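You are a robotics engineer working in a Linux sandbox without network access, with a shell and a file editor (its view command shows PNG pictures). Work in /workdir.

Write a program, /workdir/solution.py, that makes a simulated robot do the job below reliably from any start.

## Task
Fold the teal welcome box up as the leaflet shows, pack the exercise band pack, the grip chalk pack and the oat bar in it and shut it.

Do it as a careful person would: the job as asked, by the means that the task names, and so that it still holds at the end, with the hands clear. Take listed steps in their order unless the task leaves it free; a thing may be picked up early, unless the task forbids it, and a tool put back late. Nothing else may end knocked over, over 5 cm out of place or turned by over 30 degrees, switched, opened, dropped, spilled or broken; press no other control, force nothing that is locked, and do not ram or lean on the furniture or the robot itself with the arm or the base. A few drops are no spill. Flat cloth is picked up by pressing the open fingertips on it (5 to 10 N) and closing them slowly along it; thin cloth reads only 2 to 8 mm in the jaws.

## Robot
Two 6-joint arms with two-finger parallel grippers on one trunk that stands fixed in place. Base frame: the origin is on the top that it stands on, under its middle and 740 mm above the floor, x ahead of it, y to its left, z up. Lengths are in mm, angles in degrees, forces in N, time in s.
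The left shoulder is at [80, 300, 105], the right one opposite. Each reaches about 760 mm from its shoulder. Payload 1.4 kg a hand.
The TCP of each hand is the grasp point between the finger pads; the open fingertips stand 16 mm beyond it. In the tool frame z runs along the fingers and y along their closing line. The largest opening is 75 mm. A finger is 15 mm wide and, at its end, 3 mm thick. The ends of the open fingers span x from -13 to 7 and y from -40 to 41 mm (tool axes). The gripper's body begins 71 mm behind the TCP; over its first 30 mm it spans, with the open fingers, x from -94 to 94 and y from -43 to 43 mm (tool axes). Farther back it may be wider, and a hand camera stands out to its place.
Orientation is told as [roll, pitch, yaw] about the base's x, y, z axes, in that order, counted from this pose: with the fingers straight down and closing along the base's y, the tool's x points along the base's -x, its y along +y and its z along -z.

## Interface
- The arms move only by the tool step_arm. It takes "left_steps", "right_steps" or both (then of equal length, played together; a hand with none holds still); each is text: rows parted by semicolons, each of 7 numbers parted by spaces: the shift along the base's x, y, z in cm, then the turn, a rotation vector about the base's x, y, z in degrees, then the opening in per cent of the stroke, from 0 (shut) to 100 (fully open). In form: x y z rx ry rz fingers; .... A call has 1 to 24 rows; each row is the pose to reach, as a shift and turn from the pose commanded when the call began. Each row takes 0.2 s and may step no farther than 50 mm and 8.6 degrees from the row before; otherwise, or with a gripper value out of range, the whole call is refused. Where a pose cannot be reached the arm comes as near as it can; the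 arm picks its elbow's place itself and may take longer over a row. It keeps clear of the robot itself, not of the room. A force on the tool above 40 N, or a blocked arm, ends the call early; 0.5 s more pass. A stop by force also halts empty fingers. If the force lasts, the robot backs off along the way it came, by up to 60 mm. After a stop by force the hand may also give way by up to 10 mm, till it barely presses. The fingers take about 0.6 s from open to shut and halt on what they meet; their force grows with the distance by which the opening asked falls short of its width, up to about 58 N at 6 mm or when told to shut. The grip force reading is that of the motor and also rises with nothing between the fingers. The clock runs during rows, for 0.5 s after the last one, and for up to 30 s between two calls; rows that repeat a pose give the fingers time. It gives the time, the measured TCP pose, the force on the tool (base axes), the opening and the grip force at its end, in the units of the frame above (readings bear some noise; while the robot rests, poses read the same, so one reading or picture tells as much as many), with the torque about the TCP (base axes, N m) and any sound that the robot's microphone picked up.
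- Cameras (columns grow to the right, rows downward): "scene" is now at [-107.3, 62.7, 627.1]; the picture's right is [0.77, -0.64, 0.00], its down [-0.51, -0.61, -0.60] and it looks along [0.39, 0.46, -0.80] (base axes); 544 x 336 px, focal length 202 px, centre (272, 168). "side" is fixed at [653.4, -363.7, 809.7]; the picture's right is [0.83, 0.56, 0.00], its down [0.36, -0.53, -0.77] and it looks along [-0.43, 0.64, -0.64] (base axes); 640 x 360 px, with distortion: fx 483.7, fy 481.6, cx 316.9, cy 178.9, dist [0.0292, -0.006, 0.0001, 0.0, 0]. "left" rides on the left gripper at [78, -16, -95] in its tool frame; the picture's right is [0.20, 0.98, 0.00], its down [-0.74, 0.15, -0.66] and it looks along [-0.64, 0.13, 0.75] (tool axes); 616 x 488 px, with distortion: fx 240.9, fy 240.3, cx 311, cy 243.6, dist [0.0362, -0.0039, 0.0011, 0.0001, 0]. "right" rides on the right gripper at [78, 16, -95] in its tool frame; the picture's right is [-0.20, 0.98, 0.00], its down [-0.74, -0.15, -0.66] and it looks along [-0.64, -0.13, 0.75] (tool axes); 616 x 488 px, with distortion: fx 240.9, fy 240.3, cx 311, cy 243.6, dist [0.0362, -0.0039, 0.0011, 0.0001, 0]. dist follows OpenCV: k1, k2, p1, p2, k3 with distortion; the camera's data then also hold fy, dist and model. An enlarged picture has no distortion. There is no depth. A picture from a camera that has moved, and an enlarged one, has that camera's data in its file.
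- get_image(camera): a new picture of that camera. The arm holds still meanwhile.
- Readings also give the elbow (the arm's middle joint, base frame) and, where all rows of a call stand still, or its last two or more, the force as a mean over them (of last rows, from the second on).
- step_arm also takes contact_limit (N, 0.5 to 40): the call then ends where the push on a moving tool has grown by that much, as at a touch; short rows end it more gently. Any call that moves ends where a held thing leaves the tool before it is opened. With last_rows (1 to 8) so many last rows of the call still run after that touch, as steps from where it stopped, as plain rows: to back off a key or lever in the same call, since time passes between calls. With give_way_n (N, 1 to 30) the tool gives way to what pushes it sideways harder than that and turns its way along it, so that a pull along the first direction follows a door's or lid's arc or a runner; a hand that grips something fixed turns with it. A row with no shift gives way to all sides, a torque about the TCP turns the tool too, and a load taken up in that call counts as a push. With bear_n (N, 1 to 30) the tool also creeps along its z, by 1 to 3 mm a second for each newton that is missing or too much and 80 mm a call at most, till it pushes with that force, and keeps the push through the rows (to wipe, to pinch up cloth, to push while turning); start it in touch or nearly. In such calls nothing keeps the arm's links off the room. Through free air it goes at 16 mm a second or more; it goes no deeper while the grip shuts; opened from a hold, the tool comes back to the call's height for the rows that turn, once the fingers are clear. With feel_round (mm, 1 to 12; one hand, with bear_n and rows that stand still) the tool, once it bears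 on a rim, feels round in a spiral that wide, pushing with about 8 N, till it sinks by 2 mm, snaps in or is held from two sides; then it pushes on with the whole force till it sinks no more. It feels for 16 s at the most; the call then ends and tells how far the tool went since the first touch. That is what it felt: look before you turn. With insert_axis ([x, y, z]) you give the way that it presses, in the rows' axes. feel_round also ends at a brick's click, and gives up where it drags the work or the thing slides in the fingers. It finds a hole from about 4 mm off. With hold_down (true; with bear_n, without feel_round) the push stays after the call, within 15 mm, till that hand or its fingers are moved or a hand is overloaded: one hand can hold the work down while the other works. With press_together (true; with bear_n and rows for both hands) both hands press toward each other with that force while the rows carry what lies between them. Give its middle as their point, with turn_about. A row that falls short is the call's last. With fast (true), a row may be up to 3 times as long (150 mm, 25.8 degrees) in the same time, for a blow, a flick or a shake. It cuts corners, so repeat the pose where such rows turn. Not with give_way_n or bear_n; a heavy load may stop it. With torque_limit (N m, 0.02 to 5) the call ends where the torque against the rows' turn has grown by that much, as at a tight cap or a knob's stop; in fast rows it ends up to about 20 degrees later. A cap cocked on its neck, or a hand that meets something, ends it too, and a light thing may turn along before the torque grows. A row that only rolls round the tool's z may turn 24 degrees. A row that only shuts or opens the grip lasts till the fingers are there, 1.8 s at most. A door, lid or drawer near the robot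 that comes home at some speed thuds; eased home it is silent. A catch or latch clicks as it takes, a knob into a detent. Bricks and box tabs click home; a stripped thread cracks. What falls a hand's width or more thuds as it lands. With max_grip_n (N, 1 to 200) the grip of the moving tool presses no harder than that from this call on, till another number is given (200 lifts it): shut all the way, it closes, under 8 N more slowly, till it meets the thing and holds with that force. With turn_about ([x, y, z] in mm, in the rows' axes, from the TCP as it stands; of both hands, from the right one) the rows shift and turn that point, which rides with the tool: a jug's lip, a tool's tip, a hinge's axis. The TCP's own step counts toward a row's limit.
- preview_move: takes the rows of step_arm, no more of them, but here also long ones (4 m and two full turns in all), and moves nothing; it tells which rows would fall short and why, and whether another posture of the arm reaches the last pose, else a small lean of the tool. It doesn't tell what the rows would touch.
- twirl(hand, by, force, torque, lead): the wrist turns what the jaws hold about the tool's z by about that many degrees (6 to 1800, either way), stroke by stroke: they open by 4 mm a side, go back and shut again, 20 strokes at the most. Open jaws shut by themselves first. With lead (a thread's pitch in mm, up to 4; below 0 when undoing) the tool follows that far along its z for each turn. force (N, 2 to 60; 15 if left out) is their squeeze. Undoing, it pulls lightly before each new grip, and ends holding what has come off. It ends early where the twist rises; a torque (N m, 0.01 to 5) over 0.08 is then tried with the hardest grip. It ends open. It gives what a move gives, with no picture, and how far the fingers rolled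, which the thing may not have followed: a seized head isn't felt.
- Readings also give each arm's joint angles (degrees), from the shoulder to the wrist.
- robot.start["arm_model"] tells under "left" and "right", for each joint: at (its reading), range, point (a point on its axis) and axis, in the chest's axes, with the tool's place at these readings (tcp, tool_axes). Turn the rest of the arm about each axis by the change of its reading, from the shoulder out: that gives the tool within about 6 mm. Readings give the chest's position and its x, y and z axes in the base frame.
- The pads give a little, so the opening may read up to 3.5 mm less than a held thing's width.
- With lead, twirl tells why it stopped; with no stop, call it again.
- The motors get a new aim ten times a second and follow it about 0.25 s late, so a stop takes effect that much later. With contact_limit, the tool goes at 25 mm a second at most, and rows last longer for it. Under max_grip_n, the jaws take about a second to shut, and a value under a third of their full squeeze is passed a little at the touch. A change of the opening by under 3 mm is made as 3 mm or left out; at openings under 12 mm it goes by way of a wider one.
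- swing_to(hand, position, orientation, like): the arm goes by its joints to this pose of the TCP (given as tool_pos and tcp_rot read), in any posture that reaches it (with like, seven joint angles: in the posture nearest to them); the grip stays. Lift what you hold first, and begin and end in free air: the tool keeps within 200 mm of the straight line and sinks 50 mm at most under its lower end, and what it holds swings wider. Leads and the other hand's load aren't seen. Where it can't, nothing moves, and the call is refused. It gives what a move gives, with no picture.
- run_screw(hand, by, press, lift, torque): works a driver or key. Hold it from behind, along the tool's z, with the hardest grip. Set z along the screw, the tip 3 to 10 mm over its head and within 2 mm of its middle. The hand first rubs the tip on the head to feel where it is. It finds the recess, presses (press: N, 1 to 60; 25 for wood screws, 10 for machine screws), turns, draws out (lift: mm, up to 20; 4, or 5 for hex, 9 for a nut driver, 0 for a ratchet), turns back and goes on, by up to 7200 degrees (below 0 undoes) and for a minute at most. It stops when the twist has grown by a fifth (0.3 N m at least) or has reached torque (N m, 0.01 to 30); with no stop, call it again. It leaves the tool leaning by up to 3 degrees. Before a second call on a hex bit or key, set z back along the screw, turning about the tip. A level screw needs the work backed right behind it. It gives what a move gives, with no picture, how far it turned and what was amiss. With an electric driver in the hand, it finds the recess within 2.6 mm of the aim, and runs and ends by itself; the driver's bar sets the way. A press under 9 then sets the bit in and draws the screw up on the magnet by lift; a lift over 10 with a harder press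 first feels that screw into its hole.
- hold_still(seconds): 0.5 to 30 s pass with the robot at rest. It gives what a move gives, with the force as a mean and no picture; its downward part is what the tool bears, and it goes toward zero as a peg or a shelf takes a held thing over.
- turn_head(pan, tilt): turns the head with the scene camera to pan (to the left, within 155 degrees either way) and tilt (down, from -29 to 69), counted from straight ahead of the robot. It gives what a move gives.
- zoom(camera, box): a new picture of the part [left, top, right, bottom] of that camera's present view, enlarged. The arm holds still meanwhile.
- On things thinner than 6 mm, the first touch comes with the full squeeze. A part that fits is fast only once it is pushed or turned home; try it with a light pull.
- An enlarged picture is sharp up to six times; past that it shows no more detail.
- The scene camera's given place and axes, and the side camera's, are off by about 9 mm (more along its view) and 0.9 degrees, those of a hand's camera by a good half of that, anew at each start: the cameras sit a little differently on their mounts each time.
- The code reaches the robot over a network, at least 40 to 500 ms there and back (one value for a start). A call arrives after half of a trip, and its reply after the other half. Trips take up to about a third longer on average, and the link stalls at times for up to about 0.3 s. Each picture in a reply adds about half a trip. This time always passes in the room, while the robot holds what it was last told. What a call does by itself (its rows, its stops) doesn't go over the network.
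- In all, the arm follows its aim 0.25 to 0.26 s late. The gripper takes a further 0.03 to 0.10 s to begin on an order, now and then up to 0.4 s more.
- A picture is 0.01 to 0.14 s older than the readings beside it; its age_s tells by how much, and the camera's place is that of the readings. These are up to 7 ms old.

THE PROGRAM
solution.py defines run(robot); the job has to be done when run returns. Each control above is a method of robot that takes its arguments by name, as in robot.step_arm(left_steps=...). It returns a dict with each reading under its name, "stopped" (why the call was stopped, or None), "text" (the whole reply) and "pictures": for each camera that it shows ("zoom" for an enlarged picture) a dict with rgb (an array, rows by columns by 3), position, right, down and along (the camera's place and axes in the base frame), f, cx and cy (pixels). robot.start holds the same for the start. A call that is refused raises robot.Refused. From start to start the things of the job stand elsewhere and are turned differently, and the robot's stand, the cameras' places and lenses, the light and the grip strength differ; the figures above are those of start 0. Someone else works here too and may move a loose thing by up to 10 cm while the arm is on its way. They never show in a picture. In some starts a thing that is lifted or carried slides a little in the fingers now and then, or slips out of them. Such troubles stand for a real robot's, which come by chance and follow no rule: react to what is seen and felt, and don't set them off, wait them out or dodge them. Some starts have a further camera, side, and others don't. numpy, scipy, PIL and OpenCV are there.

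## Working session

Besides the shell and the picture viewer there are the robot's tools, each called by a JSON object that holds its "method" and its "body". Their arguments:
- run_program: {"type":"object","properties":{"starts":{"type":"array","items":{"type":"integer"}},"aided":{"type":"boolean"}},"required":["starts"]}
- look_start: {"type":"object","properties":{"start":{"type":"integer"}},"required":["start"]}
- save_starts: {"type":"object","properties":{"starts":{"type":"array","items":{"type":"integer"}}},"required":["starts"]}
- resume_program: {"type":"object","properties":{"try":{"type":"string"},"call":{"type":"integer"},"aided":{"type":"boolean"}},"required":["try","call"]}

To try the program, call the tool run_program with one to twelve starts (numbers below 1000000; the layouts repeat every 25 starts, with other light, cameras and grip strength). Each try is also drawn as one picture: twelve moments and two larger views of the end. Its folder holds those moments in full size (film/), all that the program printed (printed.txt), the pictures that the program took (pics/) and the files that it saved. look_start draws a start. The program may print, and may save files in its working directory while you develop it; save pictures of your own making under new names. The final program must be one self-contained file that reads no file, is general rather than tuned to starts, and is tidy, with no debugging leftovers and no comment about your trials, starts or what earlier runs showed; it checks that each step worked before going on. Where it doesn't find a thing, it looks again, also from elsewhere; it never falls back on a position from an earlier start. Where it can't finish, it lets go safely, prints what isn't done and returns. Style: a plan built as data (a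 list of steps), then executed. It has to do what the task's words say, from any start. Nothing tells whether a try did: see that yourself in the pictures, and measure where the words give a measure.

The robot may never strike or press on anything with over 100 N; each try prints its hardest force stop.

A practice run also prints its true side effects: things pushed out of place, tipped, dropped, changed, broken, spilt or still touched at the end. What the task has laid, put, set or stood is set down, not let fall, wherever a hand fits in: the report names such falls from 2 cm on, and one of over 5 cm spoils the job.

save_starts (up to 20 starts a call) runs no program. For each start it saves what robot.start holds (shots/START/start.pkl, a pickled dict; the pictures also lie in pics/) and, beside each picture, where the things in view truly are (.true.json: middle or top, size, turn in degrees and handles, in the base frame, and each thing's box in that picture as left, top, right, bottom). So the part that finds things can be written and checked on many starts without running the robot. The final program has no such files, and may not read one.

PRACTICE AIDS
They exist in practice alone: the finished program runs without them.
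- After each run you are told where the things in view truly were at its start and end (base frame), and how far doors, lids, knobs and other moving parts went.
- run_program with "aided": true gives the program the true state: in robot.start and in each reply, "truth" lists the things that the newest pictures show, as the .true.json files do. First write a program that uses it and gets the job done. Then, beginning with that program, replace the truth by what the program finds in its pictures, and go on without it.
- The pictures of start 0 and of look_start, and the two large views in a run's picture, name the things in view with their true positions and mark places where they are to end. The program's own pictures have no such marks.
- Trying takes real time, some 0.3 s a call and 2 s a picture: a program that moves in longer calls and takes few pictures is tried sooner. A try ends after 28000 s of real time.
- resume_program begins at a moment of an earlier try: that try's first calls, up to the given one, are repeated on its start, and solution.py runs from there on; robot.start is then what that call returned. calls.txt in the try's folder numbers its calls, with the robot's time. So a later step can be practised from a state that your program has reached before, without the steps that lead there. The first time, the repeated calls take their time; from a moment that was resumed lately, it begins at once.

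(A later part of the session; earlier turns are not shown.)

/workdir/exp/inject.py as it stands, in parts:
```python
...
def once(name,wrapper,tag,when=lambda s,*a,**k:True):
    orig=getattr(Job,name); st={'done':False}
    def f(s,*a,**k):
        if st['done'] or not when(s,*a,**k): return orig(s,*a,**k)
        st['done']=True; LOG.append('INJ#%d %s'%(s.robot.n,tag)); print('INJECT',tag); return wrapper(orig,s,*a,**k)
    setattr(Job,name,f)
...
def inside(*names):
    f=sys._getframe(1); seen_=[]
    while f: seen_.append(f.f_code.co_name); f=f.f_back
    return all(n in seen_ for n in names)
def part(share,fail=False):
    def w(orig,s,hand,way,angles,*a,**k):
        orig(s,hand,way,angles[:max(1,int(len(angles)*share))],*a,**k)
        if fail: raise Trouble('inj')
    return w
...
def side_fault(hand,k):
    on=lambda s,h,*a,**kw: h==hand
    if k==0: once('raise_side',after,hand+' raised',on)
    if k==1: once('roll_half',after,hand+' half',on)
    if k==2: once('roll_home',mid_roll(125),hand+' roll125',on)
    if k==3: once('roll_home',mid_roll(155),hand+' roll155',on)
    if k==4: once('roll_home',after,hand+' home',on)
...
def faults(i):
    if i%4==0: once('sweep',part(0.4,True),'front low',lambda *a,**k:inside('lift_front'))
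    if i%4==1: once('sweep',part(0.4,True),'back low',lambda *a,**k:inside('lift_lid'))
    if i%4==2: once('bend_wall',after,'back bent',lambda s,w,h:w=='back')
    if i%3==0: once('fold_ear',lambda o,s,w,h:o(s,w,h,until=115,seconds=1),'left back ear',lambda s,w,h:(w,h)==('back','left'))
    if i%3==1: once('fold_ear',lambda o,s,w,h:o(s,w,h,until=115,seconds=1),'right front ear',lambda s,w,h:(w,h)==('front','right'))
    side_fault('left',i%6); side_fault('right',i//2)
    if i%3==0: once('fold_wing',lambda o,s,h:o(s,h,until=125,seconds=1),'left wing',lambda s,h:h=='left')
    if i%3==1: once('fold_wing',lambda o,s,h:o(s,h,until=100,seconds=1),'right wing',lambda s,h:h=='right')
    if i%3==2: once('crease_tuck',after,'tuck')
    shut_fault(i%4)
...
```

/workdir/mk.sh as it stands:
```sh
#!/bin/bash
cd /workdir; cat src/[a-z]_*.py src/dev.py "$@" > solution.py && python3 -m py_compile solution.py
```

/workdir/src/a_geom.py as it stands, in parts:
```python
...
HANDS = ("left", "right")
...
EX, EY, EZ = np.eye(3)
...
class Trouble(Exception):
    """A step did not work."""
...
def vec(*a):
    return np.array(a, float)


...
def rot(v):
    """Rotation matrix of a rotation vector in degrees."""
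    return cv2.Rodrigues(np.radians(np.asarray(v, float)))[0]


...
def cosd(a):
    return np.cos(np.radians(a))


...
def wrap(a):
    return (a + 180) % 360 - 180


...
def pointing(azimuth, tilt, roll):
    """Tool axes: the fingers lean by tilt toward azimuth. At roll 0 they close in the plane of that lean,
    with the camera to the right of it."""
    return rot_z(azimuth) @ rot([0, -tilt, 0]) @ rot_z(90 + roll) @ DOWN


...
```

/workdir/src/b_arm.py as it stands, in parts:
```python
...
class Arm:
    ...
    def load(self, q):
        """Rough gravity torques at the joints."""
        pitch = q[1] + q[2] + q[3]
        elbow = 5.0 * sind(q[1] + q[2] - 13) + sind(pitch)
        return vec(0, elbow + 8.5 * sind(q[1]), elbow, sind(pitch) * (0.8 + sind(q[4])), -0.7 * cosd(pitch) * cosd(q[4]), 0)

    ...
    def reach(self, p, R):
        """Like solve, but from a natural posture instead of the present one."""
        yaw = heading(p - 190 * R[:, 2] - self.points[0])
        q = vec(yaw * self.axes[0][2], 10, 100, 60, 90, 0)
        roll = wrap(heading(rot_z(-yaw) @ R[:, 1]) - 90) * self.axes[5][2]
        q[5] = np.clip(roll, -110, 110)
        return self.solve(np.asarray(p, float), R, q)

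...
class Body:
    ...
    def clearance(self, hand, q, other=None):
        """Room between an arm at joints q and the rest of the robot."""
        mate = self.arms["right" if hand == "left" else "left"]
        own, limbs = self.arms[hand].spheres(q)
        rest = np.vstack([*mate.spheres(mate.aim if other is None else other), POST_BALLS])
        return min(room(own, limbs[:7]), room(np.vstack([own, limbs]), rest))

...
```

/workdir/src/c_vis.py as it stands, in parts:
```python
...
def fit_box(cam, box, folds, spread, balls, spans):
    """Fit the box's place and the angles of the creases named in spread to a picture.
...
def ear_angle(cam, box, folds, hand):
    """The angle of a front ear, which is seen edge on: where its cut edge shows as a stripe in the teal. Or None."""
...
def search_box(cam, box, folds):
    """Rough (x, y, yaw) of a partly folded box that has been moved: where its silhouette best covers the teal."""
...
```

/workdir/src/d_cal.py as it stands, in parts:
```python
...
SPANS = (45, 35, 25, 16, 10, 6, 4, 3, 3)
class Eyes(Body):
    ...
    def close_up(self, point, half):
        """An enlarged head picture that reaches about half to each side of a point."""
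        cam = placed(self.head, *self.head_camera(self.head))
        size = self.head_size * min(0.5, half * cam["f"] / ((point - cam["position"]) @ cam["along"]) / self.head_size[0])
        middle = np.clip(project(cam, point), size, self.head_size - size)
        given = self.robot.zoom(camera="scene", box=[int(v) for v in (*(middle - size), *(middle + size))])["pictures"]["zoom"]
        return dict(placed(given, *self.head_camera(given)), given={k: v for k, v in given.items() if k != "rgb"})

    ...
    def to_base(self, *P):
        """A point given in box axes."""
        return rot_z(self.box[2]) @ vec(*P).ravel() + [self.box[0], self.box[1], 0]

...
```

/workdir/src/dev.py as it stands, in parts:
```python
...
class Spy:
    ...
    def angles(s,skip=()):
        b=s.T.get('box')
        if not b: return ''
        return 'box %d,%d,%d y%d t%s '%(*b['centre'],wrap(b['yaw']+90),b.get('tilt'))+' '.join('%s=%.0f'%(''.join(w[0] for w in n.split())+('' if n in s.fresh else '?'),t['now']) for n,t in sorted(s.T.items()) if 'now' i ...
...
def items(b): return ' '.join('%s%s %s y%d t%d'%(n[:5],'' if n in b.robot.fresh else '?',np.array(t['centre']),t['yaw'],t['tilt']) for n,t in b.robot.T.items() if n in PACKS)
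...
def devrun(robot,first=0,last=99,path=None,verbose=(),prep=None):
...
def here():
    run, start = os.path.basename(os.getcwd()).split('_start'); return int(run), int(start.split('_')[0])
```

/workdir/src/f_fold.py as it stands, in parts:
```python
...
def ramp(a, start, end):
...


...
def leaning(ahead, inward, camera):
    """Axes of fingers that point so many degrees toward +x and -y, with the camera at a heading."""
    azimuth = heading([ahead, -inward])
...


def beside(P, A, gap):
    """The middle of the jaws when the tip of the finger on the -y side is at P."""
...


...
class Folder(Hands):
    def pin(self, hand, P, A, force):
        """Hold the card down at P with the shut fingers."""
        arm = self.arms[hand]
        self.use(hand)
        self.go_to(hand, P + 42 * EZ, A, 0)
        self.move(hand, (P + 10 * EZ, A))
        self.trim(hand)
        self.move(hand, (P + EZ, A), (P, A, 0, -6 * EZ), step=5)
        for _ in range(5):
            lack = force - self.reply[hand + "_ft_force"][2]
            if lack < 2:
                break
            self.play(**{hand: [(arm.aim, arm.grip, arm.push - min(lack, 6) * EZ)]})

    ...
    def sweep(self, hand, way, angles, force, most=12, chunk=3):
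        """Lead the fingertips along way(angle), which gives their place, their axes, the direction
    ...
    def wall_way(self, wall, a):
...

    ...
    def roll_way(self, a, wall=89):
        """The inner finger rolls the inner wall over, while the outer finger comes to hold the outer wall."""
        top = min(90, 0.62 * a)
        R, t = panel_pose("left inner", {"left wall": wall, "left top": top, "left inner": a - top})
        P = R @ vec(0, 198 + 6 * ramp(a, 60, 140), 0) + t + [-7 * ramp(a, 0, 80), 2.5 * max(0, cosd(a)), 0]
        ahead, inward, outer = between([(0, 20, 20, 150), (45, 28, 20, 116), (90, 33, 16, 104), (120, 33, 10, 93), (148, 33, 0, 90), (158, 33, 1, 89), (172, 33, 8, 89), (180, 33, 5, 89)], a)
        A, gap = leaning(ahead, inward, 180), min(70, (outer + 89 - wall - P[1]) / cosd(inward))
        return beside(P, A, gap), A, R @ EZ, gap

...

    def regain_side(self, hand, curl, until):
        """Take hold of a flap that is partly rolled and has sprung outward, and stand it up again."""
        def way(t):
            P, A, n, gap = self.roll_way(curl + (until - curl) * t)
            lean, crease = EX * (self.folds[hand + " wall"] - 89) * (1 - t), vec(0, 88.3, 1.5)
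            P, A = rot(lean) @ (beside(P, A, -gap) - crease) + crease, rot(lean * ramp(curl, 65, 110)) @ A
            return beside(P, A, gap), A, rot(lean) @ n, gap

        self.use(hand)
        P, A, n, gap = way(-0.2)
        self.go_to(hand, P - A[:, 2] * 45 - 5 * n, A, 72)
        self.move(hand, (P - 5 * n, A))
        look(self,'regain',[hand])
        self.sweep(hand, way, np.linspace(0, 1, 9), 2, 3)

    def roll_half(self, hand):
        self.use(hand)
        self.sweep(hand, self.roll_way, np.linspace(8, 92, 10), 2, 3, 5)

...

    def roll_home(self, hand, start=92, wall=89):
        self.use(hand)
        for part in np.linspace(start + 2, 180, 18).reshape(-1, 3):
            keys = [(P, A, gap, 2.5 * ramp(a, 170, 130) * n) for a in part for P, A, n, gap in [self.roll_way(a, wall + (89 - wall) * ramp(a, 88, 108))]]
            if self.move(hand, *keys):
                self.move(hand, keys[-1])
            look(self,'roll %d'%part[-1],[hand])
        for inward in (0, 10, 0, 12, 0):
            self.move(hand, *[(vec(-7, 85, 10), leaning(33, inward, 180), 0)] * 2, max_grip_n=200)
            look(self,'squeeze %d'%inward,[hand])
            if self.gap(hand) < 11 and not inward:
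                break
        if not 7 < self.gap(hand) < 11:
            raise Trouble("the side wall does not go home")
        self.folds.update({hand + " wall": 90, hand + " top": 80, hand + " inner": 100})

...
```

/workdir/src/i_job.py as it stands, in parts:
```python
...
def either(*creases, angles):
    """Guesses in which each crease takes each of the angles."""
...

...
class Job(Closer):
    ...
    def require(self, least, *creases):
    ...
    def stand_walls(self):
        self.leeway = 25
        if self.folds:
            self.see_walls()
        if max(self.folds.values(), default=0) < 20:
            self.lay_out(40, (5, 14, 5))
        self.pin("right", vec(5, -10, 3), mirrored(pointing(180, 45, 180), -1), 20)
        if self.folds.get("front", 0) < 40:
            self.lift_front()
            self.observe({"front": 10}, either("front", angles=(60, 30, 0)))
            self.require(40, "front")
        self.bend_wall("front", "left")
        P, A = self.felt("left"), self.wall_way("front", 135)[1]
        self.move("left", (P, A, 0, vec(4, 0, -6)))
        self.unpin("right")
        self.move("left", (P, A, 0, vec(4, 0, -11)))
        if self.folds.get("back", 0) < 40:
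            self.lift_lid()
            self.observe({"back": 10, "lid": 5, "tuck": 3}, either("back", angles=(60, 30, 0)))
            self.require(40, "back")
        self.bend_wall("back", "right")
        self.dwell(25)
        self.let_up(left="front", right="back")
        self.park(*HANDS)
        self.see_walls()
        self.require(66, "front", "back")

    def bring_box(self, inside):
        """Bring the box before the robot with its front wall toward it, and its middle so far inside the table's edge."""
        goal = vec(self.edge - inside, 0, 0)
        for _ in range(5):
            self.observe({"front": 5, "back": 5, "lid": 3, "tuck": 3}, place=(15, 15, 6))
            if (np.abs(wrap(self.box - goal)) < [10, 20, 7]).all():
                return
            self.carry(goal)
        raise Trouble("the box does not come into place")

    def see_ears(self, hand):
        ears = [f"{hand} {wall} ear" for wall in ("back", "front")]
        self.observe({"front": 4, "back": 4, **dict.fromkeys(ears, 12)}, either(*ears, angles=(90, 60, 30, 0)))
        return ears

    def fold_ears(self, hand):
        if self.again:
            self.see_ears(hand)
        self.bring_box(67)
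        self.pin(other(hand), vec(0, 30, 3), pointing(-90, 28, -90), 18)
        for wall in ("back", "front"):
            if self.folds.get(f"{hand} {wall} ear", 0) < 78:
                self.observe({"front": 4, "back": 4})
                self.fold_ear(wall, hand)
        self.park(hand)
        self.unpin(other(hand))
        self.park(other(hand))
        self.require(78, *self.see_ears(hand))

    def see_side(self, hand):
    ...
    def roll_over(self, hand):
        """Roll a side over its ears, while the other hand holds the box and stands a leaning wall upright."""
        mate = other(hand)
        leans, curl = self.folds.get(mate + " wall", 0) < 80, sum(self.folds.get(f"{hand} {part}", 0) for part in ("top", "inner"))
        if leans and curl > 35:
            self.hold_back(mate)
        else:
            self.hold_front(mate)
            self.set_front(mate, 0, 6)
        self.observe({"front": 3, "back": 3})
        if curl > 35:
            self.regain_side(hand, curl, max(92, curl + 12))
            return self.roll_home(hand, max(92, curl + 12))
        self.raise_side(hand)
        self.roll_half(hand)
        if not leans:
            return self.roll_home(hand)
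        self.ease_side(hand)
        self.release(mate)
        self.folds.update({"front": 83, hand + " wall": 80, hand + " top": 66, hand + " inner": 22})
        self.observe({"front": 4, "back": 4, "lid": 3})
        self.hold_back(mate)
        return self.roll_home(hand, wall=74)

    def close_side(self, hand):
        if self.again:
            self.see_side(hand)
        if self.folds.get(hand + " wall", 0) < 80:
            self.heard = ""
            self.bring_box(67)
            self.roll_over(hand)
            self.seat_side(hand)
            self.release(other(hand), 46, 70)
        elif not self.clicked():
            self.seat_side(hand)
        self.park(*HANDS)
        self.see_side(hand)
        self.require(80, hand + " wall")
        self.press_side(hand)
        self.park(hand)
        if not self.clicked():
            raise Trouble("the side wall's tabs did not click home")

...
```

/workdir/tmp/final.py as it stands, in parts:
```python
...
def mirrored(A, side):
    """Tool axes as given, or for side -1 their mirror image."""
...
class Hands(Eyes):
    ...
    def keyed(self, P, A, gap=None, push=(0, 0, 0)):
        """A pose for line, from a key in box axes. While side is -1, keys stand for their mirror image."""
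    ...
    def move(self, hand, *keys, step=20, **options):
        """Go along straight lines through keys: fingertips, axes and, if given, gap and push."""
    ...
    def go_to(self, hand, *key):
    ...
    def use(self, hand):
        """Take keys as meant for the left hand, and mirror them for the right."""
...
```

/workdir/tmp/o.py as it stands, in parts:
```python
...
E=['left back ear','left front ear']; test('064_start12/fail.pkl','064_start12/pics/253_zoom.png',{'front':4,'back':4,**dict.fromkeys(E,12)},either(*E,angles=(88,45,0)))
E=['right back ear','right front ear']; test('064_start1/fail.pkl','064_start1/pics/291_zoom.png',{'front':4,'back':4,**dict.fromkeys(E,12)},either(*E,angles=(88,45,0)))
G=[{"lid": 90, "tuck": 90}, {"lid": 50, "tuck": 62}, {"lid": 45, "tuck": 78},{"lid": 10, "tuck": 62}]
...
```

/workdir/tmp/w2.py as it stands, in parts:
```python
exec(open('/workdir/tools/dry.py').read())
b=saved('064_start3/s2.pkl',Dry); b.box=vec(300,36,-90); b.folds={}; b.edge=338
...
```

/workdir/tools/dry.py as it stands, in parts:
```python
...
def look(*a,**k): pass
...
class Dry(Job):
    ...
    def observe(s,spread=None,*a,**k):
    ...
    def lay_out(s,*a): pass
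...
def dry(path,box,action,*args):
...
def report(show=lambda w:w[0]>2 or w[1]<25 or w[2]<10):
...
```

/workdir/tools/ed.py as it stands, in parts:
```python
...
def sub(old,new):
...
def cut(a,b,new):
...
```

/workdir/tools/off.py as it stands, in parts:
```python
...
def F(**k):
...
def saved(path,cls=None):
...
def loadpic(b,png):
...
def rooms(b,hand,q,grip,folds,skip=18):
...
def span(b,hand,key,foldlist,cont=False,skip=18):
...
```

```bash
cd /workdir; awk '/^STEP 3/,0' runs/072_start61/printed.txt | grep -vE "TEXT" | head -24 | cut -c1-210; echo; awk '/^INJECT left roll/,0' runs/072_start63/printed.txt | grep -vE "TEXT|TB" | sed -E 's/ (lbe|rbe|rfe)\??=[0-9]+//g' | head -22 | cut -c1-210
```

```text
STEP 3 stand the front and back walls up t=217 cpu=32
[267.   25.3 -92.7] 337.0 box 270,29,2 y-92 t0 
[300.   36.3 -88.9] 338.0 box 303,40,2 y-88 t0 
    under #142 l[-91.2  64.5 -23.1] F[-0.7  3.5 -0.9] g0.0 
    sweep 15 f3.0 s1.00 lag4.0/0.0 #143 l[-94.1  64.   -2.3] F[ 0.6 -0.3 -5.8] g0.0 
    sweep 33 f3.7 s1.00 lag2.8/0.0 #144 l[-86.7  62.7  14. ] F[-0.9  0.4 -6.9] g0.0 
    sweep 51 f4.1 s1.00 lag3.7/0.0 #145 l[-81.8  62.4  22.7] F[ 0.7  0.3 -8.2] g0.0 
    sweep 69 f4.8 s1.00 lag4.7/0.0 #146 l[-75.7  64.4  32.1] F[-3.9  0.2 -6.2] g0.0 
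    sweep 87 f5.9 s1.00 lag0.3/0.0 #147 l[-60.8  63.9  39.6] F[-5.9  3.  -3.4] g0.0 
    sweep 105 f6.0 s1.00 lag-3.4/0.0 #148 l[-45.   63.9  39.6] F[-4.9  3.3 -1.3] g0.0 
    sweep 117 f4.1 s1.00 lag-2.3/0.0 #149 l[-38.2  63.8  37.2] F[-5.1  0.   1.8] g0.0 
  seen #151 [300.4  35.9 -89.2] 219/237 f=57 [207, 196, -48] | box 304,40,1 y-89 t0 fw=57
    sweep 63 f3.0 s1.00 lag-4.5/0.0 #153 l[-74.1  17.1  42.1] F[-1.4  1.9 -1.7] g0.0 
    sweep 81 f1.9 s1.00 lag-1.4/0.0 #154 l[-62.8  16.4  45.5] F[-3.3  2.4 -0.9] g0.0 
    sweep 99 f1.4 s1.00 lag-0.1/0.0 #155 l[-49.3  16.5  46. ] F[-2.7  3.2  0.9] g0.0 
    sweep 117 f1.3 s1.00 lag0.9/0.0 #156 l[-36.   16.2  42.4] F[-3.5  0.3  3. ] g0.0 
    sweep 135 f2.1 s1.00 lag1.2/0.0 #157 l[-24.8  16.6  35.8] F[-3.3 -0.2  3.9] g0.0 
INJECT back low
    sweep 12 f1.0 s1.00 lag1.3/0.0 #163 r[244.3  65.4  54.8] F[ 1.8 -0.3 -1.8] g0.0 
    sweep 30 f1.2 s1.00 lag0.9/0.0 #164 r[217.8  64.6 112.9] F[ 1.6  0.7 -1.8] g0.0 
    sweep 42 f1.3 s1.00 lag0.4/0.0 #165 r[189.1  63.7 145.6] F[ 1.8 -0.6 -1.6] g0.0 
Could not stand the front and back walls up: inj.
   TB w:2125 < f:2114 < f:2113 < lift_lid:1256 < stand_walls:1858 < attempt:1797
    box 303,39,5 y-89 t4 bw=33 fw=140 lfe=-8 l=13 rfe=-8 tf=4 exerc [ 48. 537.  17.] y117 t0 grip  [131. 573.  17.] y114 t0 oat b [209. 606.  16.] y110 t0

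INJECT left roll155
Could not roll the left wall over: inj.
    box 273,-7,2 y-3 t0 bw=86 fw=85 lfe=90 liw=63 low=89 lwt=93 l=3 exerc [ 52. 560.  17.] y99 t0 grip  [142. 568.  17.] y95 t0 oat b [226. 575.  16.] y92 t0
  seen #325 [255.6  -2.9  -1.3] 294/346 f=84 b=81 l=-4 lw=51 lt=53 li=34 [105, 208, 230, 166, -7, -90, -97] | box 266,-8,2 y-1 t0 bw?=78 fw?=84 lfe=89 liw=32 low=50 lwt=54
  seen #326 [255.6  -3.1  -1.3] 307/365 f=84 b=81 l=-5 t=2  | box 266,-8,2 y-1 t0 bw?=78 fw?=84 lfe=89 liw=32 low=50 lwt=54
    astride #329 r[64.9 66.  73.9] F[0.3 0.8 1.5] g50.2 
    pinch #330 r[65.4 65.9 74. ] F[0.4 1.3 3.4] g2.3 
    upright #331 r[52.9 67.3 73.8] F[2.1 1.1 5.3] g2.3 
  seen #332 [253.5  -3.3  -1.8] 294/371 f=83 b=91  | box 263,-8,2 y-2 t0 bw=86 fw=83 lfe?=89 liw?=32 low?=50 lwt?=54 l=3
    regain #334 l[ -4.4 134.8  67. ] F[1.1 0.9 2.2] g71.8 
    sweep 0 f2.0 s1.00 lag-4.3/0.0 #335 l[ -9.4 105.7  60.8] F[-1.   1.7 -1.4] g71.8 
    sweep 0 f0.7 s1.00 lag-0.7/0.0 #336 l[-5.3 84.8 60.2] F[-0.7  2.4 -0.5] g68.6 
    sweep 1 f0.6 s1.00 lag-4.1/0.0 #337 l[-5.7 72.7 46.8] F[-0.6  2.9 -3. ] g68.6 
STOP call 338 stopped in row 5 (left hand): the held thing left the tool; the commanded pose is now the 
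    roll 109 #340 l[-7.5 84.7 34.6] F[0.1 4.9 0.2] g60.6 
    roll 123 #341 l[-7.  96.3 24.9] F[0.2 6.3 2.1] g56.7 
    roll 137 #342 l[-5.8 98.7 22.7] F[-0.2  6.1  3.3] g55.4 
    roll 151 #343 l[-5.3 98.8 22.7] F[-0.9  1.8 10.3] g55.1 
    roll 165 #344 l[ -4.  101.8  20.9] F[-4.2  4.  14.6] g55.1 
    roll 180 #345 l[ -3.2 102.6  19.3] F[-5.   8.  12.8] g54.6 
    squeeze 0 #346 l[ -2.9 101.8  20.5] F[-3.5  7.   8.5] g54.6 
    squeeze 10 #347 l[ -2.9 106.8  15.6] F[-4.6  3.3 11.8] g54.6 
```

```bash
cd /workdir
awk '/^INJECT back low/,0' runs/072_start61/printed.txt | grep -vE "TEXT|TB" | sed -E 's/exerc.*//' | sed -n 7,36p | cut -c1-150; grep -n "def regain_side" -A42 src/f_fold.py | grep -nE "look|print"; grep -n "def roll_way" -A10 src/f_fold.py | head -3
```

```text
  seen #171 [302.8  40.9 -90.3] 21/298 f=97 b=2 l=-3 t=-1 [-1561, -1300, -869, -1882, -1616, -1250, -1978, -1639, -1280] | box 289,18,12 y-101 t11 bw=
  seen #174 [ 285.7   15.6 -101.7] 241/301 f=91 b=1 l=-1 t=2 [-929, -282, 179, -1117, -610, 179, -1174, -724, -213] | box 289,18,12 y-101 t11 bw=11 fw
    sweep 63 f3.0 s1.00 lag-9.9/0.0 #183 l[-70.4  15.1  46.9] F[-1.7  3.2 -0.7] g0.0 
    sweep 81 f0.9 s1.00 lag-5.1/0.0 #184 l[-59.9  15.7  50.4] F[-2.3  2.5 -1. ] g0.0 
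    sweep 99 f0.0 s1.00 lag1.3/0.0 #185 l[-50.8  16.1  45.8] F[-2.8  3.4 -0.3] g0.0 
    sweep 117 f0.6 s1.00 lag0.3/0.0 #186 l[-35.6  15.8  41.8] F[-2.2  3.3  0.6] g0.0 
    sweep 135 f0.9 s1.00 lag1.7/0.0 #187 l[-25.4  15.3  35.8] F[-2.9 -0.3  2.5] g0.0 
STOP call 192 stopped in row 6 (right hand): the force on the tool passed its limit at 40 N (the reading
STOP call 194 stopped in row 4 (right hand): the force on the tool passed its limit at 40 N (the reading
    sweep 12 f1.0 s1.00 lag57.3/0.0 #195 r[262.7  62.2   1.7] F[-0.3 -0.4  0.1] g0.0 
    sweep 30 f1.0 s1.00 lag0.9/0.0 #196 r[222.1  65.  116.4] F[ 0.8  1.  -3. ] g0.0 
    sweep 48 f1.2 s1.00 lag3.0/0.0 #197 r[177.   62.1 161.7] F[ 1.7 -0.8 -1.9] g0.0 
    sweep 66 f1.9 s1.00 lag2.8/0.0 #198 r[119.2  60.8 191.1] F[ 1.6  0.1 -1.6] g0.0 
    sweep 84 f3.0 s1.00 lag2.9/0.0 #199 r[ 57.4  60.2 203.8] F[ 2.5 -2.2 -1.3] g0.0 
    sweep 102 f3.0 s1.00 lag2.8/0.0 #200 r[ -3.8  60.  191. ] F[ 2.9 -2.3 -1.9] g0.0 
    sweep 114 f3.0 s1.00 lag3.0/0.0 #201 r[-42.2  60.6 175.5] F[ 2.6 -2.3 -0.6] g0.0 
  seen #204 [286.8  12.5 -95.7] 30/318 b=30 l=-1 t=2 [-852, -773, -1163] | box 289,-7,2 y-88 t0 bw=50 fw=83
  seen #207 [285.5 -11.2 -88. ] 201/317 b=51 l=-0 t=0 [86, 78, -736] | box 289,-7,2 y-88 t0 bw=50 fw=83
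    sweep 63 f3.0 s1.00 lag-1.1/0.0 #209 r[79.6 -1.8 45.4] F[ 1.7  1.8 -1. ] g0.0 
    sweep 81 f2.7 s1.00 lag0.0/0.0 #210 r[65.7 -4.6 52.9] F[ 1.  -0.9 -2.1] g0.0 
    sweep 99 f2.7 s1.00 lag1.7/0.0 #211 r[51.  -3.2 49.8] F[ 0.8  0.7 -2.4] g0.0 
    sweep 117 f3.8 s1.00 lag2.7/0.0 #212 r[38.6 -5.7 42.7] F[ 2.1 -2.6 -0.1] g0.0 
    sweep 135 f6.1 s1.00 lag-1.9/0.0 #213 r[26.5 -4.8 28.6] F[ 1.2 -2.8  0.7] g0.0 
ANCHOR right [-2.4 -1.4  0.7 -0.3 -0.5 -1.8]
  seen #219 [287.4 -19.7 -83.3] 254/278 f=83 b=50 l=-1 t=-2 [-517, 230, -507, -904, -143, -996, -992, -226, -1057] | box 292,-16,2 y-83 t0 bw=48 fw=82
Could not stand the front and back walls up: the back is not folded far enough.
    box 292,-16,2 y-83 t0 bw=48 fw=82 
  seen #223 [287.4 -19.7 -83.4] 252/276 f=83 b=50 l=-1 t=-2 [-293, 228, -500, -679, -145, -879, -760, -226, -961] | box 292,-16,2 y-83 t0 bw=48 fw=82
    sweep 63 f3.0 s1.00 lag-7.0/0.0 #233 l[-73.   20.   45.5] F[ 0.3  0.5 -1.9] g0.0 
    sweep 81 f1.3 s1.00 lag-1.3/0.0 #234 l[-62.9  19.5  44.7] F[-1.1 -0.6 -0.8] g0.0 
13:296-        look(self,'regain',[hand])
31:314-            look(self,'roll %d'%part[-1],[hand])
34:317-            look(self,'squeeze %d'%inward,[hand])
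258:    def roll_way(self, a, wall=89):
259-        """The inner finger rolls the inner wall over, while the outer finger comes to hold the outer wall."""
260-        top = min(90, 0.62 * a)
```

```bash
cd /workdir; for f in runs/0{67,68,72}_start*/printed.txt; do awk '/^STEP 3/,/under/' $f | grep -E '^\[' | tail -1 | sed -E 's/ box.*//'; done | tr -d '[]' | awk '{printf "%.0f/%.0f/%.1f ", $1-$4+40,$2-36,$3+90}'; echo; cat > tmp/t.py <<'E'
from off import *
b=saved('072_start54/fail.pkl',Job); b.box=vec(298,36,-90); b.use('left')
L=b.arms['left']; Rr=b.arms['right']
lq=[L.reach(*b.keyed(*b.wall_way('front',a)[:2])[:2])[0] for a in (60,90,135)]
res=[]
b.use('right')
for x,y in ((5,-10),(12,20),(15,45),(12,-20)):
  for az in range(-180,180,30):
    for tilt in (15,30,45):
      for roll in (0,90,180,-90):
        A=pointing(az,tilt,roll); p,R=b.keyed(vec(x,y,3),A)[:2]; q,m=Rr.reach(p,R)
        if m>1 or np.minimum(q-Rr.lo,Rr.hi-q).min()<3: continue
        c=min(b.clearance('right',q,l) for l in lq)
        if c<5: continue
        r=1e9
        for f in (F(front=135,back=85),F(front=80,back=45)):
            (d,n,_),on=rooms(b,'right',q,0,f,22); r=min(r,d)
        res.append((round(float(min(r*2,c))),round(float(r)),round(float(c)),x,y,az,tilt,roll,np.round(q).astype(int).tolist()))
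for r in sorted(res,reverse=True)[:8]: print(r)
E
time ./py tmp/t.py
```

```text
2/1/0.4 1/2/0.8 3/1/1.4 2/2/1.5 3/-2/0.6 2/1/1.6 -2/0/0.2 -0/2/1.2 0/1/0.5 4/0/0.6 4/1/0.8 5/-2/0.1 1/1/1.3 -2/1/1.2 4/0/1.8 2/2/1.9 5/-0/1.1 2/2/2.0 4/-1/0.7 1/1/1.3 -2/1/1.4 -1/1/1.3 0/-0/1.7 5/-1/2.0 2/2/1.4 -1/1/0.7 2/1/2.3 0/-1/0.0 3/0/1.7 -2/-2/0.0 2/0/2.0 -1/1/1.5 1/2/2.1 2/0/1.1 4/1/0.6 3/1/1.9 
(4, 2, 21, 12, 20, -90, 15, -90, [57, 27, 95, 49, 101, 54])
(4, 2, 7, 12, -20, -90, 15, -90, [53, 31, 88, 51, 100, 49])
(3, 2, 8, 5, -10, -90, 30, -90, [60, 25, 100, 38, 114, 54])
(3, 1, 33, 12, 20, -90, 30, -90, [64, 21, 105, 38, 115, 58])
(3, 1, 9, 12, -20, -90, 30, -90, [58, 24, 101, 37, 114, 52])
(1, 0, 19, 15, 45, -60, 45, -90, [74, 34, 90, 69, 132, 107])
(0, 0, 41, 12, 20, -90, 45, -90, [70, 18, 114, 27, 130, 61])
(0, 0, 30, 15, 45, -180, 15, -90, [59, 22, 102, 42, 81, -32])
real	0m5.943s
user	0m5.728s
sys	0m0.322s
```

```bash
cd /workdir; cat > tmp/e.py <<'E'
from ed import *
sub('''    def roll_way(self, a, wall=89):
        """The inner finger rolls the inner wall over, while the outer finger comes to hold the outer wall."""''',
'''    def roll_way(self, a, wall=89, hug=0):
        """The inner finger rolls the inner wall over, while the outer finger comes to hold the outer wall.

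        With a hug of 1, it holds that wall from the start."""''')
sub("vec(0, 198 + 6 * ramp(a, 60, 140), 0)","vec(0, 198 + 6 * ramp(a, 60, 140) - 7 * hug * ramp(a, 145, 105), 0)")
sub('''        A, gap = leaning(ahead, inward, 180), min(70, (outer + 89 - wall - P[1]) / cosd(inward))''',
'''        inward, outer = inward + 8 * hug * ramp(a, 135, 100), outer - hug * max(0, outer - 90)
        A, gap = leaning(ahead, inward, 180), min(70, (outer + 89 - wall - P[1]) / cosd(inward))''')
cut('''    def regain_side(self, hand, curl, until):''','''    def roll_half(self''','''    def regain_side(self, hand, curl):
        """Take hold of a flap that is partly rolled and has sprung outward, stand it up again and roll it home."""
        hug = ramp(curl, 60, 80)
        until = max(92, curl + 12)

        def way(t):
            P, A, n, gap = self.roll_way(curl + (until - curl) * ramp(t, 0.6 * hug, 1), hug=hug)
            lean, crease = EX * (self.folds[hand + " wall"] - 89) * (1 - t), vec(0, 88.3, 1.5)
            P, A = rot(lean) @ (beside(P, A, -gap) - crease) + crease, rot(lean * hug) @ A
            return beside(P, A, gap), A, rot(lean) @ ((1 - hug) * n - hug * EY), gap

        self.use(hand)
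        P, A, n, gap = way(-0.2 + 0.1 * hug)
        self.go_to(hand, P - A[:, 2] * 45 - 5 * n, A, 72)
        self.move(hand, (P - 5 * n, A))
        look(self,'regain',[hand])
        self.sweep(hand, way, np.linspace(0, 1, 9), 2, 3)
        self.roll_home(hand, until, hug=hug)

''')
sub("def roll_home(self, hand, start=92, wall=89):","def roll_home(self, hand, start=92, wall=89, hug=0):")
sub("[self.roll_way(a, wall + (89 - wall) * ramp(a, 88, 108))]]","[self.roll_way(a, wall + (89 - wall) * ramp(a, 88, 108), hug)]]")
sub('''            self.regain_side(hand, curl, max(92, curl + 12))
            return self.roll_home(hand, max(92, curl + 12))
''','''            return self.regain_side(hand, curl)
''')
sub('''            self.lay_out(40, (5, 14, 5))
        self.pin("right", vec(5, -10, 3), mirrored(pointing(180, 45, 180), -1), 20)
''','''            self.lay_out(40, (5, 14, 5))
        elif self.folds["front"] > 40 > self.folds["back"]:
            self.bring_box(40, 36, -90, (5, 14, 3))
        if self.folds.get("back", 0) < 25:
            self.pin("right", vec(5, -10, 3), mirrored(pointing(180, 45, 180), -1), 20)
        else:
            self.pin("right", vec(10, 10, 3), pointing(-90, 30, -90), 20)
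''')
cut('''    def bring_box(self, inside):''','''        for _ in range(5):''','''    def bring_box(self, inside, y=0, yaw=0, within=(10, 20, 7)):
        """Bring the box's middle so far inside the table's edge. At yaw 0 its front wall faces the robot."""
        goal = vec(self.edge - inside, y, yaw)
''')
sub("if (np.abs(wrap(self.box - goal)) < [10, 20, 7]).all():","if (np.abs(wrap(self.box - goal)) < within).all():")
cut('''    def see_ears(self, hand):''','''    def fold_ears(self''','''    def see_ears(self, hand):
        """Measure the two ears of a side, and tell whether both are folded far enough."""
        back, front = (f"{hand} {wall} ear" for wall in ("back", "front"))
        self.observe({"front": 4, "back": 4, back: 12, front: 12}, either(back, front, angles=(90, 60, 30, 0)))
        cam = self.close_up(self.to_base(0, 0, 30), 220)
        self.folds[front] = ear_angle(cam, self.box, self.folds, hand) or min(self.folds[front], 30)
        print('  ear',self.folds[front])
        return min(self.folds[back], self.folds[front]) > 80

''')
sub('''            if self.folds.get(f"{hand} {wall} ear", 0) < 78:''','''            if self.folds.get(f"{hand} {wall} ear", 0) <= 80:''')
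sub('''        self.require(78, *self.see_ears(hand))
''','''        if not self.see_ears(hand):
            raise Trouble("an ear is not folded far enough")
''')
sub('''            self.see_side(hand)
        if self.folds.get(hand + " wall", 0) < 80:
''','''            self.see_side(hand)
        if self.folds.get(hand + " wall", 0) < 20 and not self.see_ears(hand):
            self.fold_ears(hand)
        if self.folds.get(hand + " wall", 0) < 80:
''')
E
./py tmp/e.py; cat > tmp/t.py <<'E'
exec(open('/workdir/tools/dry.py').read())
Dry.gap=lambda s,h: 9 if sys._getframe(1).f_code.co_name=='roll_home' else 3
Dry.see_ears=lambda s,h: True
def go(b,hand,curl):
    b.folds.update({hand+' wall':50,hand+' top':min(55,.62*curl),hand+' inner':curl-min(55,.62*curl)}); b.box=vec(268,0,0); b.roll_over(hand)
    
for hand,path in (('left','072_start63/s5.pkl'),('right','072_start53/s6.pkl')):
    for curl in (40,65,75,86,100,115):
        b,err=dry(path,None,go,hand,curl); print(hand,curl,err,end=''); report()
def ears(b): b.folds['right front ear']=60; b.fold_ears('right')
b,err=dry('072_start53/s6.pkl',None,ears); print(err); report()
b=saved('072_start53/s6.pkl',Job); b.use('left'); span(b,'left',(vec(0,30,3),pointing(-90,28,-90),0),[b.folds],skip=22)
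# what hand_view of the ears gives with the other side shut
import re
for st in (52,53,55,56,59,60):
    txt=open(f'runs/072_start{st}/printed.txt').read(); n=int(re.search(r'seen #(\d+)',txt[txt.index('STEP 7'):]).group(1))
    cam,box0,folds,spread,guesses,balls,T,fresh=pickle.load(open(f'runs/072_start{st}/obs{n:03d}.pkl','rb'))
    place,fo,agree,due=fit_box(cam,box0,folds,spread,balls,SPANS[2:]); print(st,ear_angle(cam,place,fo,'right'),T['right front ear']['now'],T['right back ear']['now'],end='; ')
E
./py tmp/t.py 2>&1 | grep -v "^ *\(sweep\|seen\|lift\|\[\)" | cut -c1-220
```

```text
left 40     regain_side<roll_over:l miss0 clr19 limb68
left 65     regain_side<roll_over:l miss0 clr24 limb70
left 75     regain_side<roll_over:l miss0 clr14 limb74
left 86     regain_side<roll_over:l miss2 clr14 limb72
left 100     regain_side<roll_over:l miss2 clr14 limb62
left 115     regain_side<roll_over:l miss0 clr14 limb57
right 40     hold_front<roll_over:l miss0 clr23 limb43 ; regain_side<roll_over:r miss0 clr19 limb59 ; roll_home<regain_side:r miss0 clr12 limb50
right 65     hold_front<roll_over:l miss0 clr23 limb43 ; regain_side<roll_over:r miss0 clr15 limb60 ; roll_home<regain_side:r miss0 clr12 limb50
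right 75     hold_front<roll_over:l miss0 clr23 limb43 ; regain_side<roll_over:r miss0 clr13 limb63 ; roll_home<regain_side:r miss0 clr12 limb50
right 86     hold_front<roll_over:l miss0 clr23 limb43 ; regain_side<roll_over:r miss1 clr14 limb61 ; roll_home<regain_side:r miss0 clr11 limb50
right 100     hold_front<roll_over:l miss0 clr23 limb43 ; regain_side<roll_over:r miss1 clr14 limb54 ; roll_home<regain_side:r miss0 clr11 limb50
right 115     hold_front<roll_over:l miss0 clr23 limb43 ; regain_side<roll_over:r miss0 clr16 limb51 ; roll_home<regain_side:r miss0 clr11 limb50

    pin<fold_ears:l miss0 clr23 limb-22 ; fold_ear<fold_ears:r miss0 clr16 limb6 ; park<fold_ears:r miss0 clr15 limb137 ; unpin<fold_ears:l miss0 clr165 limb-22 ; park<fold_ears:l miss0 clr19 limb32
l [ 0 30  3] q [ 46   9 120  32  70 -45]  clr167 T25 -22(AR@0,0,0)
52 62 61.4 94.6; 53 93 93.1 95.4; 55 62 61.9 95.4; 56 93 92.9 94.3; 59 94 93.7 95.9; 60 94 93.9 94.9; 
```

```bash
cd /workdir; cat > tmp/t.py <<'E'
from off import *
b=saved('072_start53/s6.pkl',Job); b.head_err=np.zeros(6)
base={k:v for k,v in b.folds.items()}
for n,f in ((288,F(front=77,back=67)),(304,F(front=77,back=67)),(368,None),(378,None),(414,None)):
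    cam=loadpic(b,f'runs/071_start51/pics/{n}_zoom.png')
    folds=dict(base) if f is None else {**f,**{k:v for k,v in base.items() if 'ear' in k}}
    if n==414: folds.update({'right wall':45,'right top':25})
    box=search_box(cam,vec(270,0,0),folds)
    for _ in range(2): box,fo,agree,due=fit_box(cam,box,folds,{'box':(8,8,3),'front':4,'back':4,'right back ear':12},np.zeros((0,4)),SPANS[2:])
    print(n,box,agree,due,round(fo['front']),ear_angle(cam,box,fo,'right'),ear_angle(cam,box,fo,'left'),round(fo['right back ear']))
E
./py tmp/t.py
```

```text
288 [277.4  -1.5  -1.4] 168 328 77 None 104 96
304 [277.4  -7.9  -1.4] 182 328 76 101 93 96
368 [274.    0.6  -3. ] 199 324 87 85 None 96
378 [274.2   1.   -2.9] 199 324 87 86 None 96
414 [289.9   1.7  -1.9] 171 294 88 101 None 96
```

```bash
cd /workdir; cat > tmp/e.py <<'E'
from ed import *
sub('''        if self.folds.get(hand + " wall", 0) < 20 and not self.see_ears(hand):
            self.fold_ears(hand)
''','')
cut('''    def see_ears(self, hand):''','''    def fold_ears(self''','''    def see_ears(self, hand):
        ears = [f"{hand} {wall} ear" for wall in ("back", "front")]
        self.observe({"front": 4, "back": 4, **dict.fromkeys(ears, 12)}, either(*ears, angles=(90, 60, 30, 0)))
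        angle = ear_angle(self.close_up(self.to_base(0, 0, 30), 270), self.box, self.folds, hand)
        self.folds[ears[1]] = angle or min(self.folds[ears[1]], 30)
        print('  ear',angle,self.robot.angles())
        return ears

''')
sub('''0) <= 80:''','''0) < 82:''')
sub('''        if not self.see_ears(hand):
            raise Trouble("an ear is not folded far enough")
''','''        self.require(82, *self.see_ears(hand))
''')
E
./py tmp/e.py; grep -h "ear=\|be=" runs/0{67,68}_start*/printed.txt | grep seen | grep -oE " [lr]be=[0-9]+ [lr]fe=[0-9]+ \[" | cut -d= -f2 | cut -d' ' -f1 | sort -n | uniq -c | tr '\n' ';'
cat > exp/inject2.py <<'E'
def mid_roll(until):
    def w(orig,s,hand,start=92,wall=89,hug=0):
        s.use(hand)
        for p in np.linspace(start+2,until,12).reshape(-1,3):
            s.move(hand,*[(P,A,gap,2.5*ramp(a,170,130)*n) for a in p for P,A,n,gap in [s.roll_way(a,wall+(89-wall)*ramp(a,88,108))]])
        raise Trouble('inj')
    return w
def faults(i):
    n=[0]
    if i%4==0: once('sweep',part(0.6),'back short',lambda s,h,*a,**k:inside('bend_wall') and h=='right')
    if i%4==1: once('sweep',part(0.4),'back low',lambda *a,**k:inside('lift_lid'))
    if i%4==2: once('bend_wall',after,'back bent',lambda s,w,h:w=='back')
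    if i%4==3: once('sweep',part(0.6),'front short',lambda s,h,*a,**k:inside('bend_wall') and h=='left')
    side=HANDS[i%2]
    once('fold_ear',lambda o,s,w,h:o(s,w,h,until=(115,135,70)[i%3],seconds=1),side+' front ear',lambda s,w,h:(w,h)==('front',side))
    for hand,u in zip(HANDS,((155,140),(140,155),(172,155),(155,172))[i%4]):
        once('roll_home',mid_roll(u),'%s roll%d'%(hand,u),lambda s,h,*a,hand=hand,**k:h==hand)
def run(robot):
    global ATTEMPTS
    ATTEMPTS=4
    faults(here()[1]%12)
    devrun(robot,last=7)
E
./mk.sh exp/inject.py exp/inject2.py
```

```text
      8 90;      4 93;     12 94;     15 95;      8 96;      1 97;
```

{"method": "run_program", "body": {"starts": [52,53,54,55,56,57], "aided": true}}

```text
start 52: the program ran to its end; ended at 1389 s after 564 calls; force stops 3, the hardest at 48 N; side effects: none; picture: runs/073_start52/film.png
truly, at the start (base frame, mm): teal welcome box middle [234.0, 227.0, 2.0], turned 75.0 degrees; exercise band pack middle [53.0, 546.0, 17.0], turned 121.0 degrees; teal welcome box inside top [230.0, 228.0, 3.0], turned 75.0 degrees; grip chalk pack middle [133.0, 587.0, 17.0], turned 117.0 degrees; oat bar middle [209.0, 626.0, 16.0], turned 114.0 degrees; teal welcome box right front ear middle [341.0, 310.0, 2.0], turned to -0.0 degrees (shut 90.0, open 0.0); teal welcome box front wall middle [314.0, 205.0, 2.0], turned to 0.0 degrees (shut 90.0, open 0.0); teal welcome box right outer wall middle [265.0, 340.0, 2.0], turned to -0.0 degrees (shut 90.0, open 0.0); teal welcome box right wall top middle [274.0, 372.0, 2.0], turned to 0.0 degrees (shut 90.0, open 0.0); teal welcome box right inner wall middle [282.0, 402.0, 2.0], turned to 0.0 degrees (shut 90.0, open 0.0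); teal welcome box right back ear middle [184.0, 353.0, 2.0], turned to 0.0 degrees (shut 90.0, open 0.0); teal welcome box left front ear middle [284.0, 101.0, 2.0], turned to -0.0 degrees (shut 90.0, open 0.0); teal welcome box back wall middle [154.0, 249.0, 2.0], turned to -0.0 degrees (shut 90.0, open 0.0); teal welcome box left outer wall middle [203.0, 114.0, 2.0], turned to -0.0 degrees (shut 90.0, open 0.0); teal welcome box left wall top middle [194.0, 82.0, 2.0], turned to 0.0 degrees (shut 90.0, open 0.0); teal welcome box right lid wing middle [101.0, 365.0, 2.0], turned to 0.0 degrees (shut 90.0, open 0.0)
truly, at the end (base frame, mm): teal welcome box middle [244.0, -128.0, 2.0], turned -111.0 degrees; exercise band pack middle [53.0, 546.0, 17.0], turned 121.0 degrees; teal welcome box inside top [247.0, -129.0, 3.0], turned -111.0 degrees; grip chalk pack middle [133.0, 587.0, 17.0], turned 117.0 degrees; oat bar middle [209.0, 626.0, 16.0], turned 114.0 degrees; teal welcome box right wall top middle [212.0, -207.0, 59.0], turned to 93.4 degrees (shut 90.0, open 0.0); teal welcome box right lid wing middle [257.0, -239.0, 113.0], turned to -0.0 degrees (shut 90.0, open 0.0); teal welcome box right front ear middle [184.0, -196.0, 29.0], turned to 89.5 degrees (shut 90.0, open 0.0); teal welcome box right inner wall middle [214.0, -204.0, 31.0], turned to 85.9 degrees (shut 90.0, open 0.0); teal welcome box right outer wall middle [211.0, -210.0, 31.0], turned to 89.5 degrees (shut 90.0, open 0.0); teal welcome box right back ear middle [240.0, -218.0, 29.0], turned to 89.5 degrees (shut 90.0, open 0.0); teal welcome box lid middle [293.0, -147.0, 112.0], turned to 0.2 degrees (shut 90.0, open 0.0); teal welcome box front wall middle [193.0, -108.0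, 30.0], turned to 90.4 degrees (shut 90.0, open 0.0); teal welcome box tuck flap middle [292.0, -147.0, 190.0], turned to 0.7 degrees (shut 90.0, open 0.0); teal welcome box back wall middle [294.0, -148.0, 31.0], turned to 90.3 degrees (shut 90.0, open 0.0); teal welcome box left wall top middle [275.0, -49.0, 60.0], turned to 88.1 degrees (shut 90.0, open 0.0)
truly, parts that move: teal welcome box right front ear turns from 90 (shut) to 0 (open) degrees: -0 at the start, -8 to 157 on the way, 89.5 at the end; teal welcome box front wall turns from 90 (shut) to 0 (open) degrees: 0 at the start, 0 to 140.1 on the way, 90.4 at the end; teal welcome box right outer wall turns from 90 (shut) to 0 (open) degrees: -0 at the start, -0 to 90.5 on the way, 89.5 at the end; teal welcome box right wall top turns from 90 (shut) to 0 (open) degrees: 0 at the start, 0 to 98.1 on the way, 93.4 at the end; teal welcome box right inner wall turns from 90 (shut) to 0 (open) degrees: 0 at the start, 0 to 107.4 on the way, 85.9 at the end; teal welcome box right back ear turns from 90 (shut) to 0 (open) degrees: 0 at the start, -0.5 to 159.8 on the way, 89.5 at the end; teal welcome box left front ear turns from 90 (shut) to 0 (open) degrees: -0 at the start, -8 to 154.8 on the way, 89.5 at the end; teal welcome box back wall turns from 90 (shut) to 0 (open) degrees: -0 at the start, -0.1 to 134.6 on the way, 90.3 at the end
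                                                                                                                                                                                                                                                                                                                                                                                                                                                                                                                                                                                                                                                                                                                                                                                                                                                                                                                                                                                                                                                                                                                                                                                                                                                                                                                                                                                                                                                                                                                                                                                                                                                                                                                                                                                                                                                                                                                                                                                                                                                                  
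INJ#177 back short | retry#186 the back is not folded far enough | INJ#249 left front ear | retry#265 the left front ear is not folded far enough | INJ#356 left roll155 | retry#361 inj | INJ#439 right roll140 | retry#444 inj | retry#477 the side wall does not go home | retry#516 the side wall does not go home
box 244,-128,2 y-21 t0 bw=90 fw=90 lbe?=90 lfe?=90 liw?=91 low?=90 lwt=88 rbe=90 rfe=90 riw=86 row=90 rwt=93 exerc [ 53. 546.  17.] y121 t0 grip  [133. 587.  17.] y117 t0 oat b [209. 626.  16.] y114 t0

start 53: the program ran to its end; ended at 1008 s after 414 calls; force stops 0; side effects: none; picture: runs/073_start53/film.png
truly, at the start (base frame, mm): teal welcome box middle [229.0, 235.0, 2.0], turned 101.0 degrees; exercise band pack middle [30.0, 503.0, 17.0], turned 116.0 degrees; teal welcome box inside top [225.0, 234.0, 3.0], turned 101.0 degrees; grip chalk pack middle [113.0, 537.0, 17.0], turned 112.0 degrees; oat bar middle [192.0, 569.0, 16.0], turned 109.0 degrees; teal welcome box front wall middle [310.0, 251.0, 2.0], turned to 0.0 degrees (shut 90.0, open 0.0); teal welcome box right front ear middle [288.0, 358.0, 2.0], turned to -0.0 degrees (shut 90.0, open 0.0); teal welcome box left front ear middle [330.0, 144.0, 2.0], turned to -0.0 degrees (shut 90.0, open 0.0); teal welcome box right outer wall middle [206.0, 351.0, 2.0], turned to -0.0 degrees (shut 90.0, open 0.0); teal welcome box right wall top middle [200.0, 382.0, 2.0], turned to 0.0 degrees (shut 90.0, open 0.0); teal welcome box left outer wall middle [252.0, 120.0, 2.0], turned to -0.0 degrees (shut 90.0, open 0.0); teal welcome box right inner wall middle [194.0, 413.0, 2.0], turned to 0.0 degrees (shut 90.0, open 0.0); teal welcome box left wall top middle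 [258.0, 88.0, 2.0], turned to 0.0 degrees (shut 90.0, open 0.0); teal welcome box back wall middle [148.0, 219.0, 2.0], turned to -0.0 degrees (shut 90.0, open 0.0); teal welcome box left inner wall middle [264.0, 57.0, 2.0], turned to 0.0 degrees (shut 90.0, open 0.0); teal welcome box right back ear middle [128.0, 326.0, 2.0], turned to 0.0 degrees (shut 90.0, open 0.0)
truly, at the end (base frame, mm): teal welcome box middle [277.0, -4.0, 2.0], turned -97.0 degrees; exercise band pack middle [30.0, 503.0, 17.0], turned 116.0 degrees; teal welcome box inside top [281.0, -4.0, 3.0], turned -97.0 degrees; grip chalk pack middle [113.0, 537.0, 17.0], turned 112.0 degrees; oat bar middle [192.0, 569.0, 16.0], turned 109.0 degrees; teal welcome box right inner wall middle [254.0, -184.0, 2.0], turned to -0.0 degrees (shut 90.0, open 0.0); teal welcome box right wall top middle [258.0, -152.0, 2.0], turned to -0.0 degrees (shut 90.0, open 0.0); teal welcome box left wall top middle [292.0, 118.0, 51.0], turned to 55.1 degrees (shut 90.0, open 0.0); teal welcome box right outer wall middle [262.0, -120.0, 2.0], turned to 0.3 degrees (shut 90.0, open 0.0); teal welcome box left inner wall middle [290.0, 99.0, 76.0], turned to 21.4 degrees (shut 90.0, open 0.0); teal welcome box left outer wall middle [290.0, 102.0, 25.0], turned to 52.3 degrees (shut 90.0, open 0.0); welcome box board middle [118.0, 539.0, 4.0], turned 112.0 degrees; teal welcome box right lid wing middle [340.0, -111.0, 110.0], turned to 0.4 degrees (shut 90.0, open 0.0); teal welcome box right front ear middle [233.0, -82.0, 32.0], turned to 92.7 degrees (shut 90.0, open 0.0); teal welcome box left front ear middle [254.0, 84.0, 32.0], turned to 93.1 degrees (shut 90.0, open 0.0); teal welcome box right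 back ear middle [303.0, -90.0, 34.0], turned to 95.2 degrees (shut 90.0, open 0.0)
truly, parts that move: teal welcome box front wall turns from 90 (shut) to 0 (open) degrees: 0 at the start, 0 to 140.8 on the way, 83.6 at the end; teal welcome box right front ear turns from 90 (shut) to 0 (open) degrees: -0 at the start, -9.1 to 156.3 on the way, 92.7 at the end; teal welcome box left front ear turns from 90 (shut) to 0 (open) degrees: -0 at the start, -9.1 to 156.2 on the way, 93.1 at the end; teal welcome box right outer wall turns from 90 (shut) to 0 (open) degrees: -0 at the start, -0 to 0.8 on the way, 0.3 at the end; teal welcome box right wall top turns from 90 (shut) to 0 (open) degrees: 0 at the start, 0 to 0 on the way, -0 at the end; teal welcome box left outer wall turns from 90 (shut) to 0 (open) degrees: -0 at the start, -0.6 to 91.9 on the way, 52.3 at the end; teal welcome box right inner wall turns from 90 (shut) to 0 (open) degrees: 0 at the start, 0 to 0 on the way, -0 at the end; teal welcome box left wall top turns from 90 (shut) to 0 (open) degrees: 0 at the start, 0 to 95.2 on the way, 55.1 at the end
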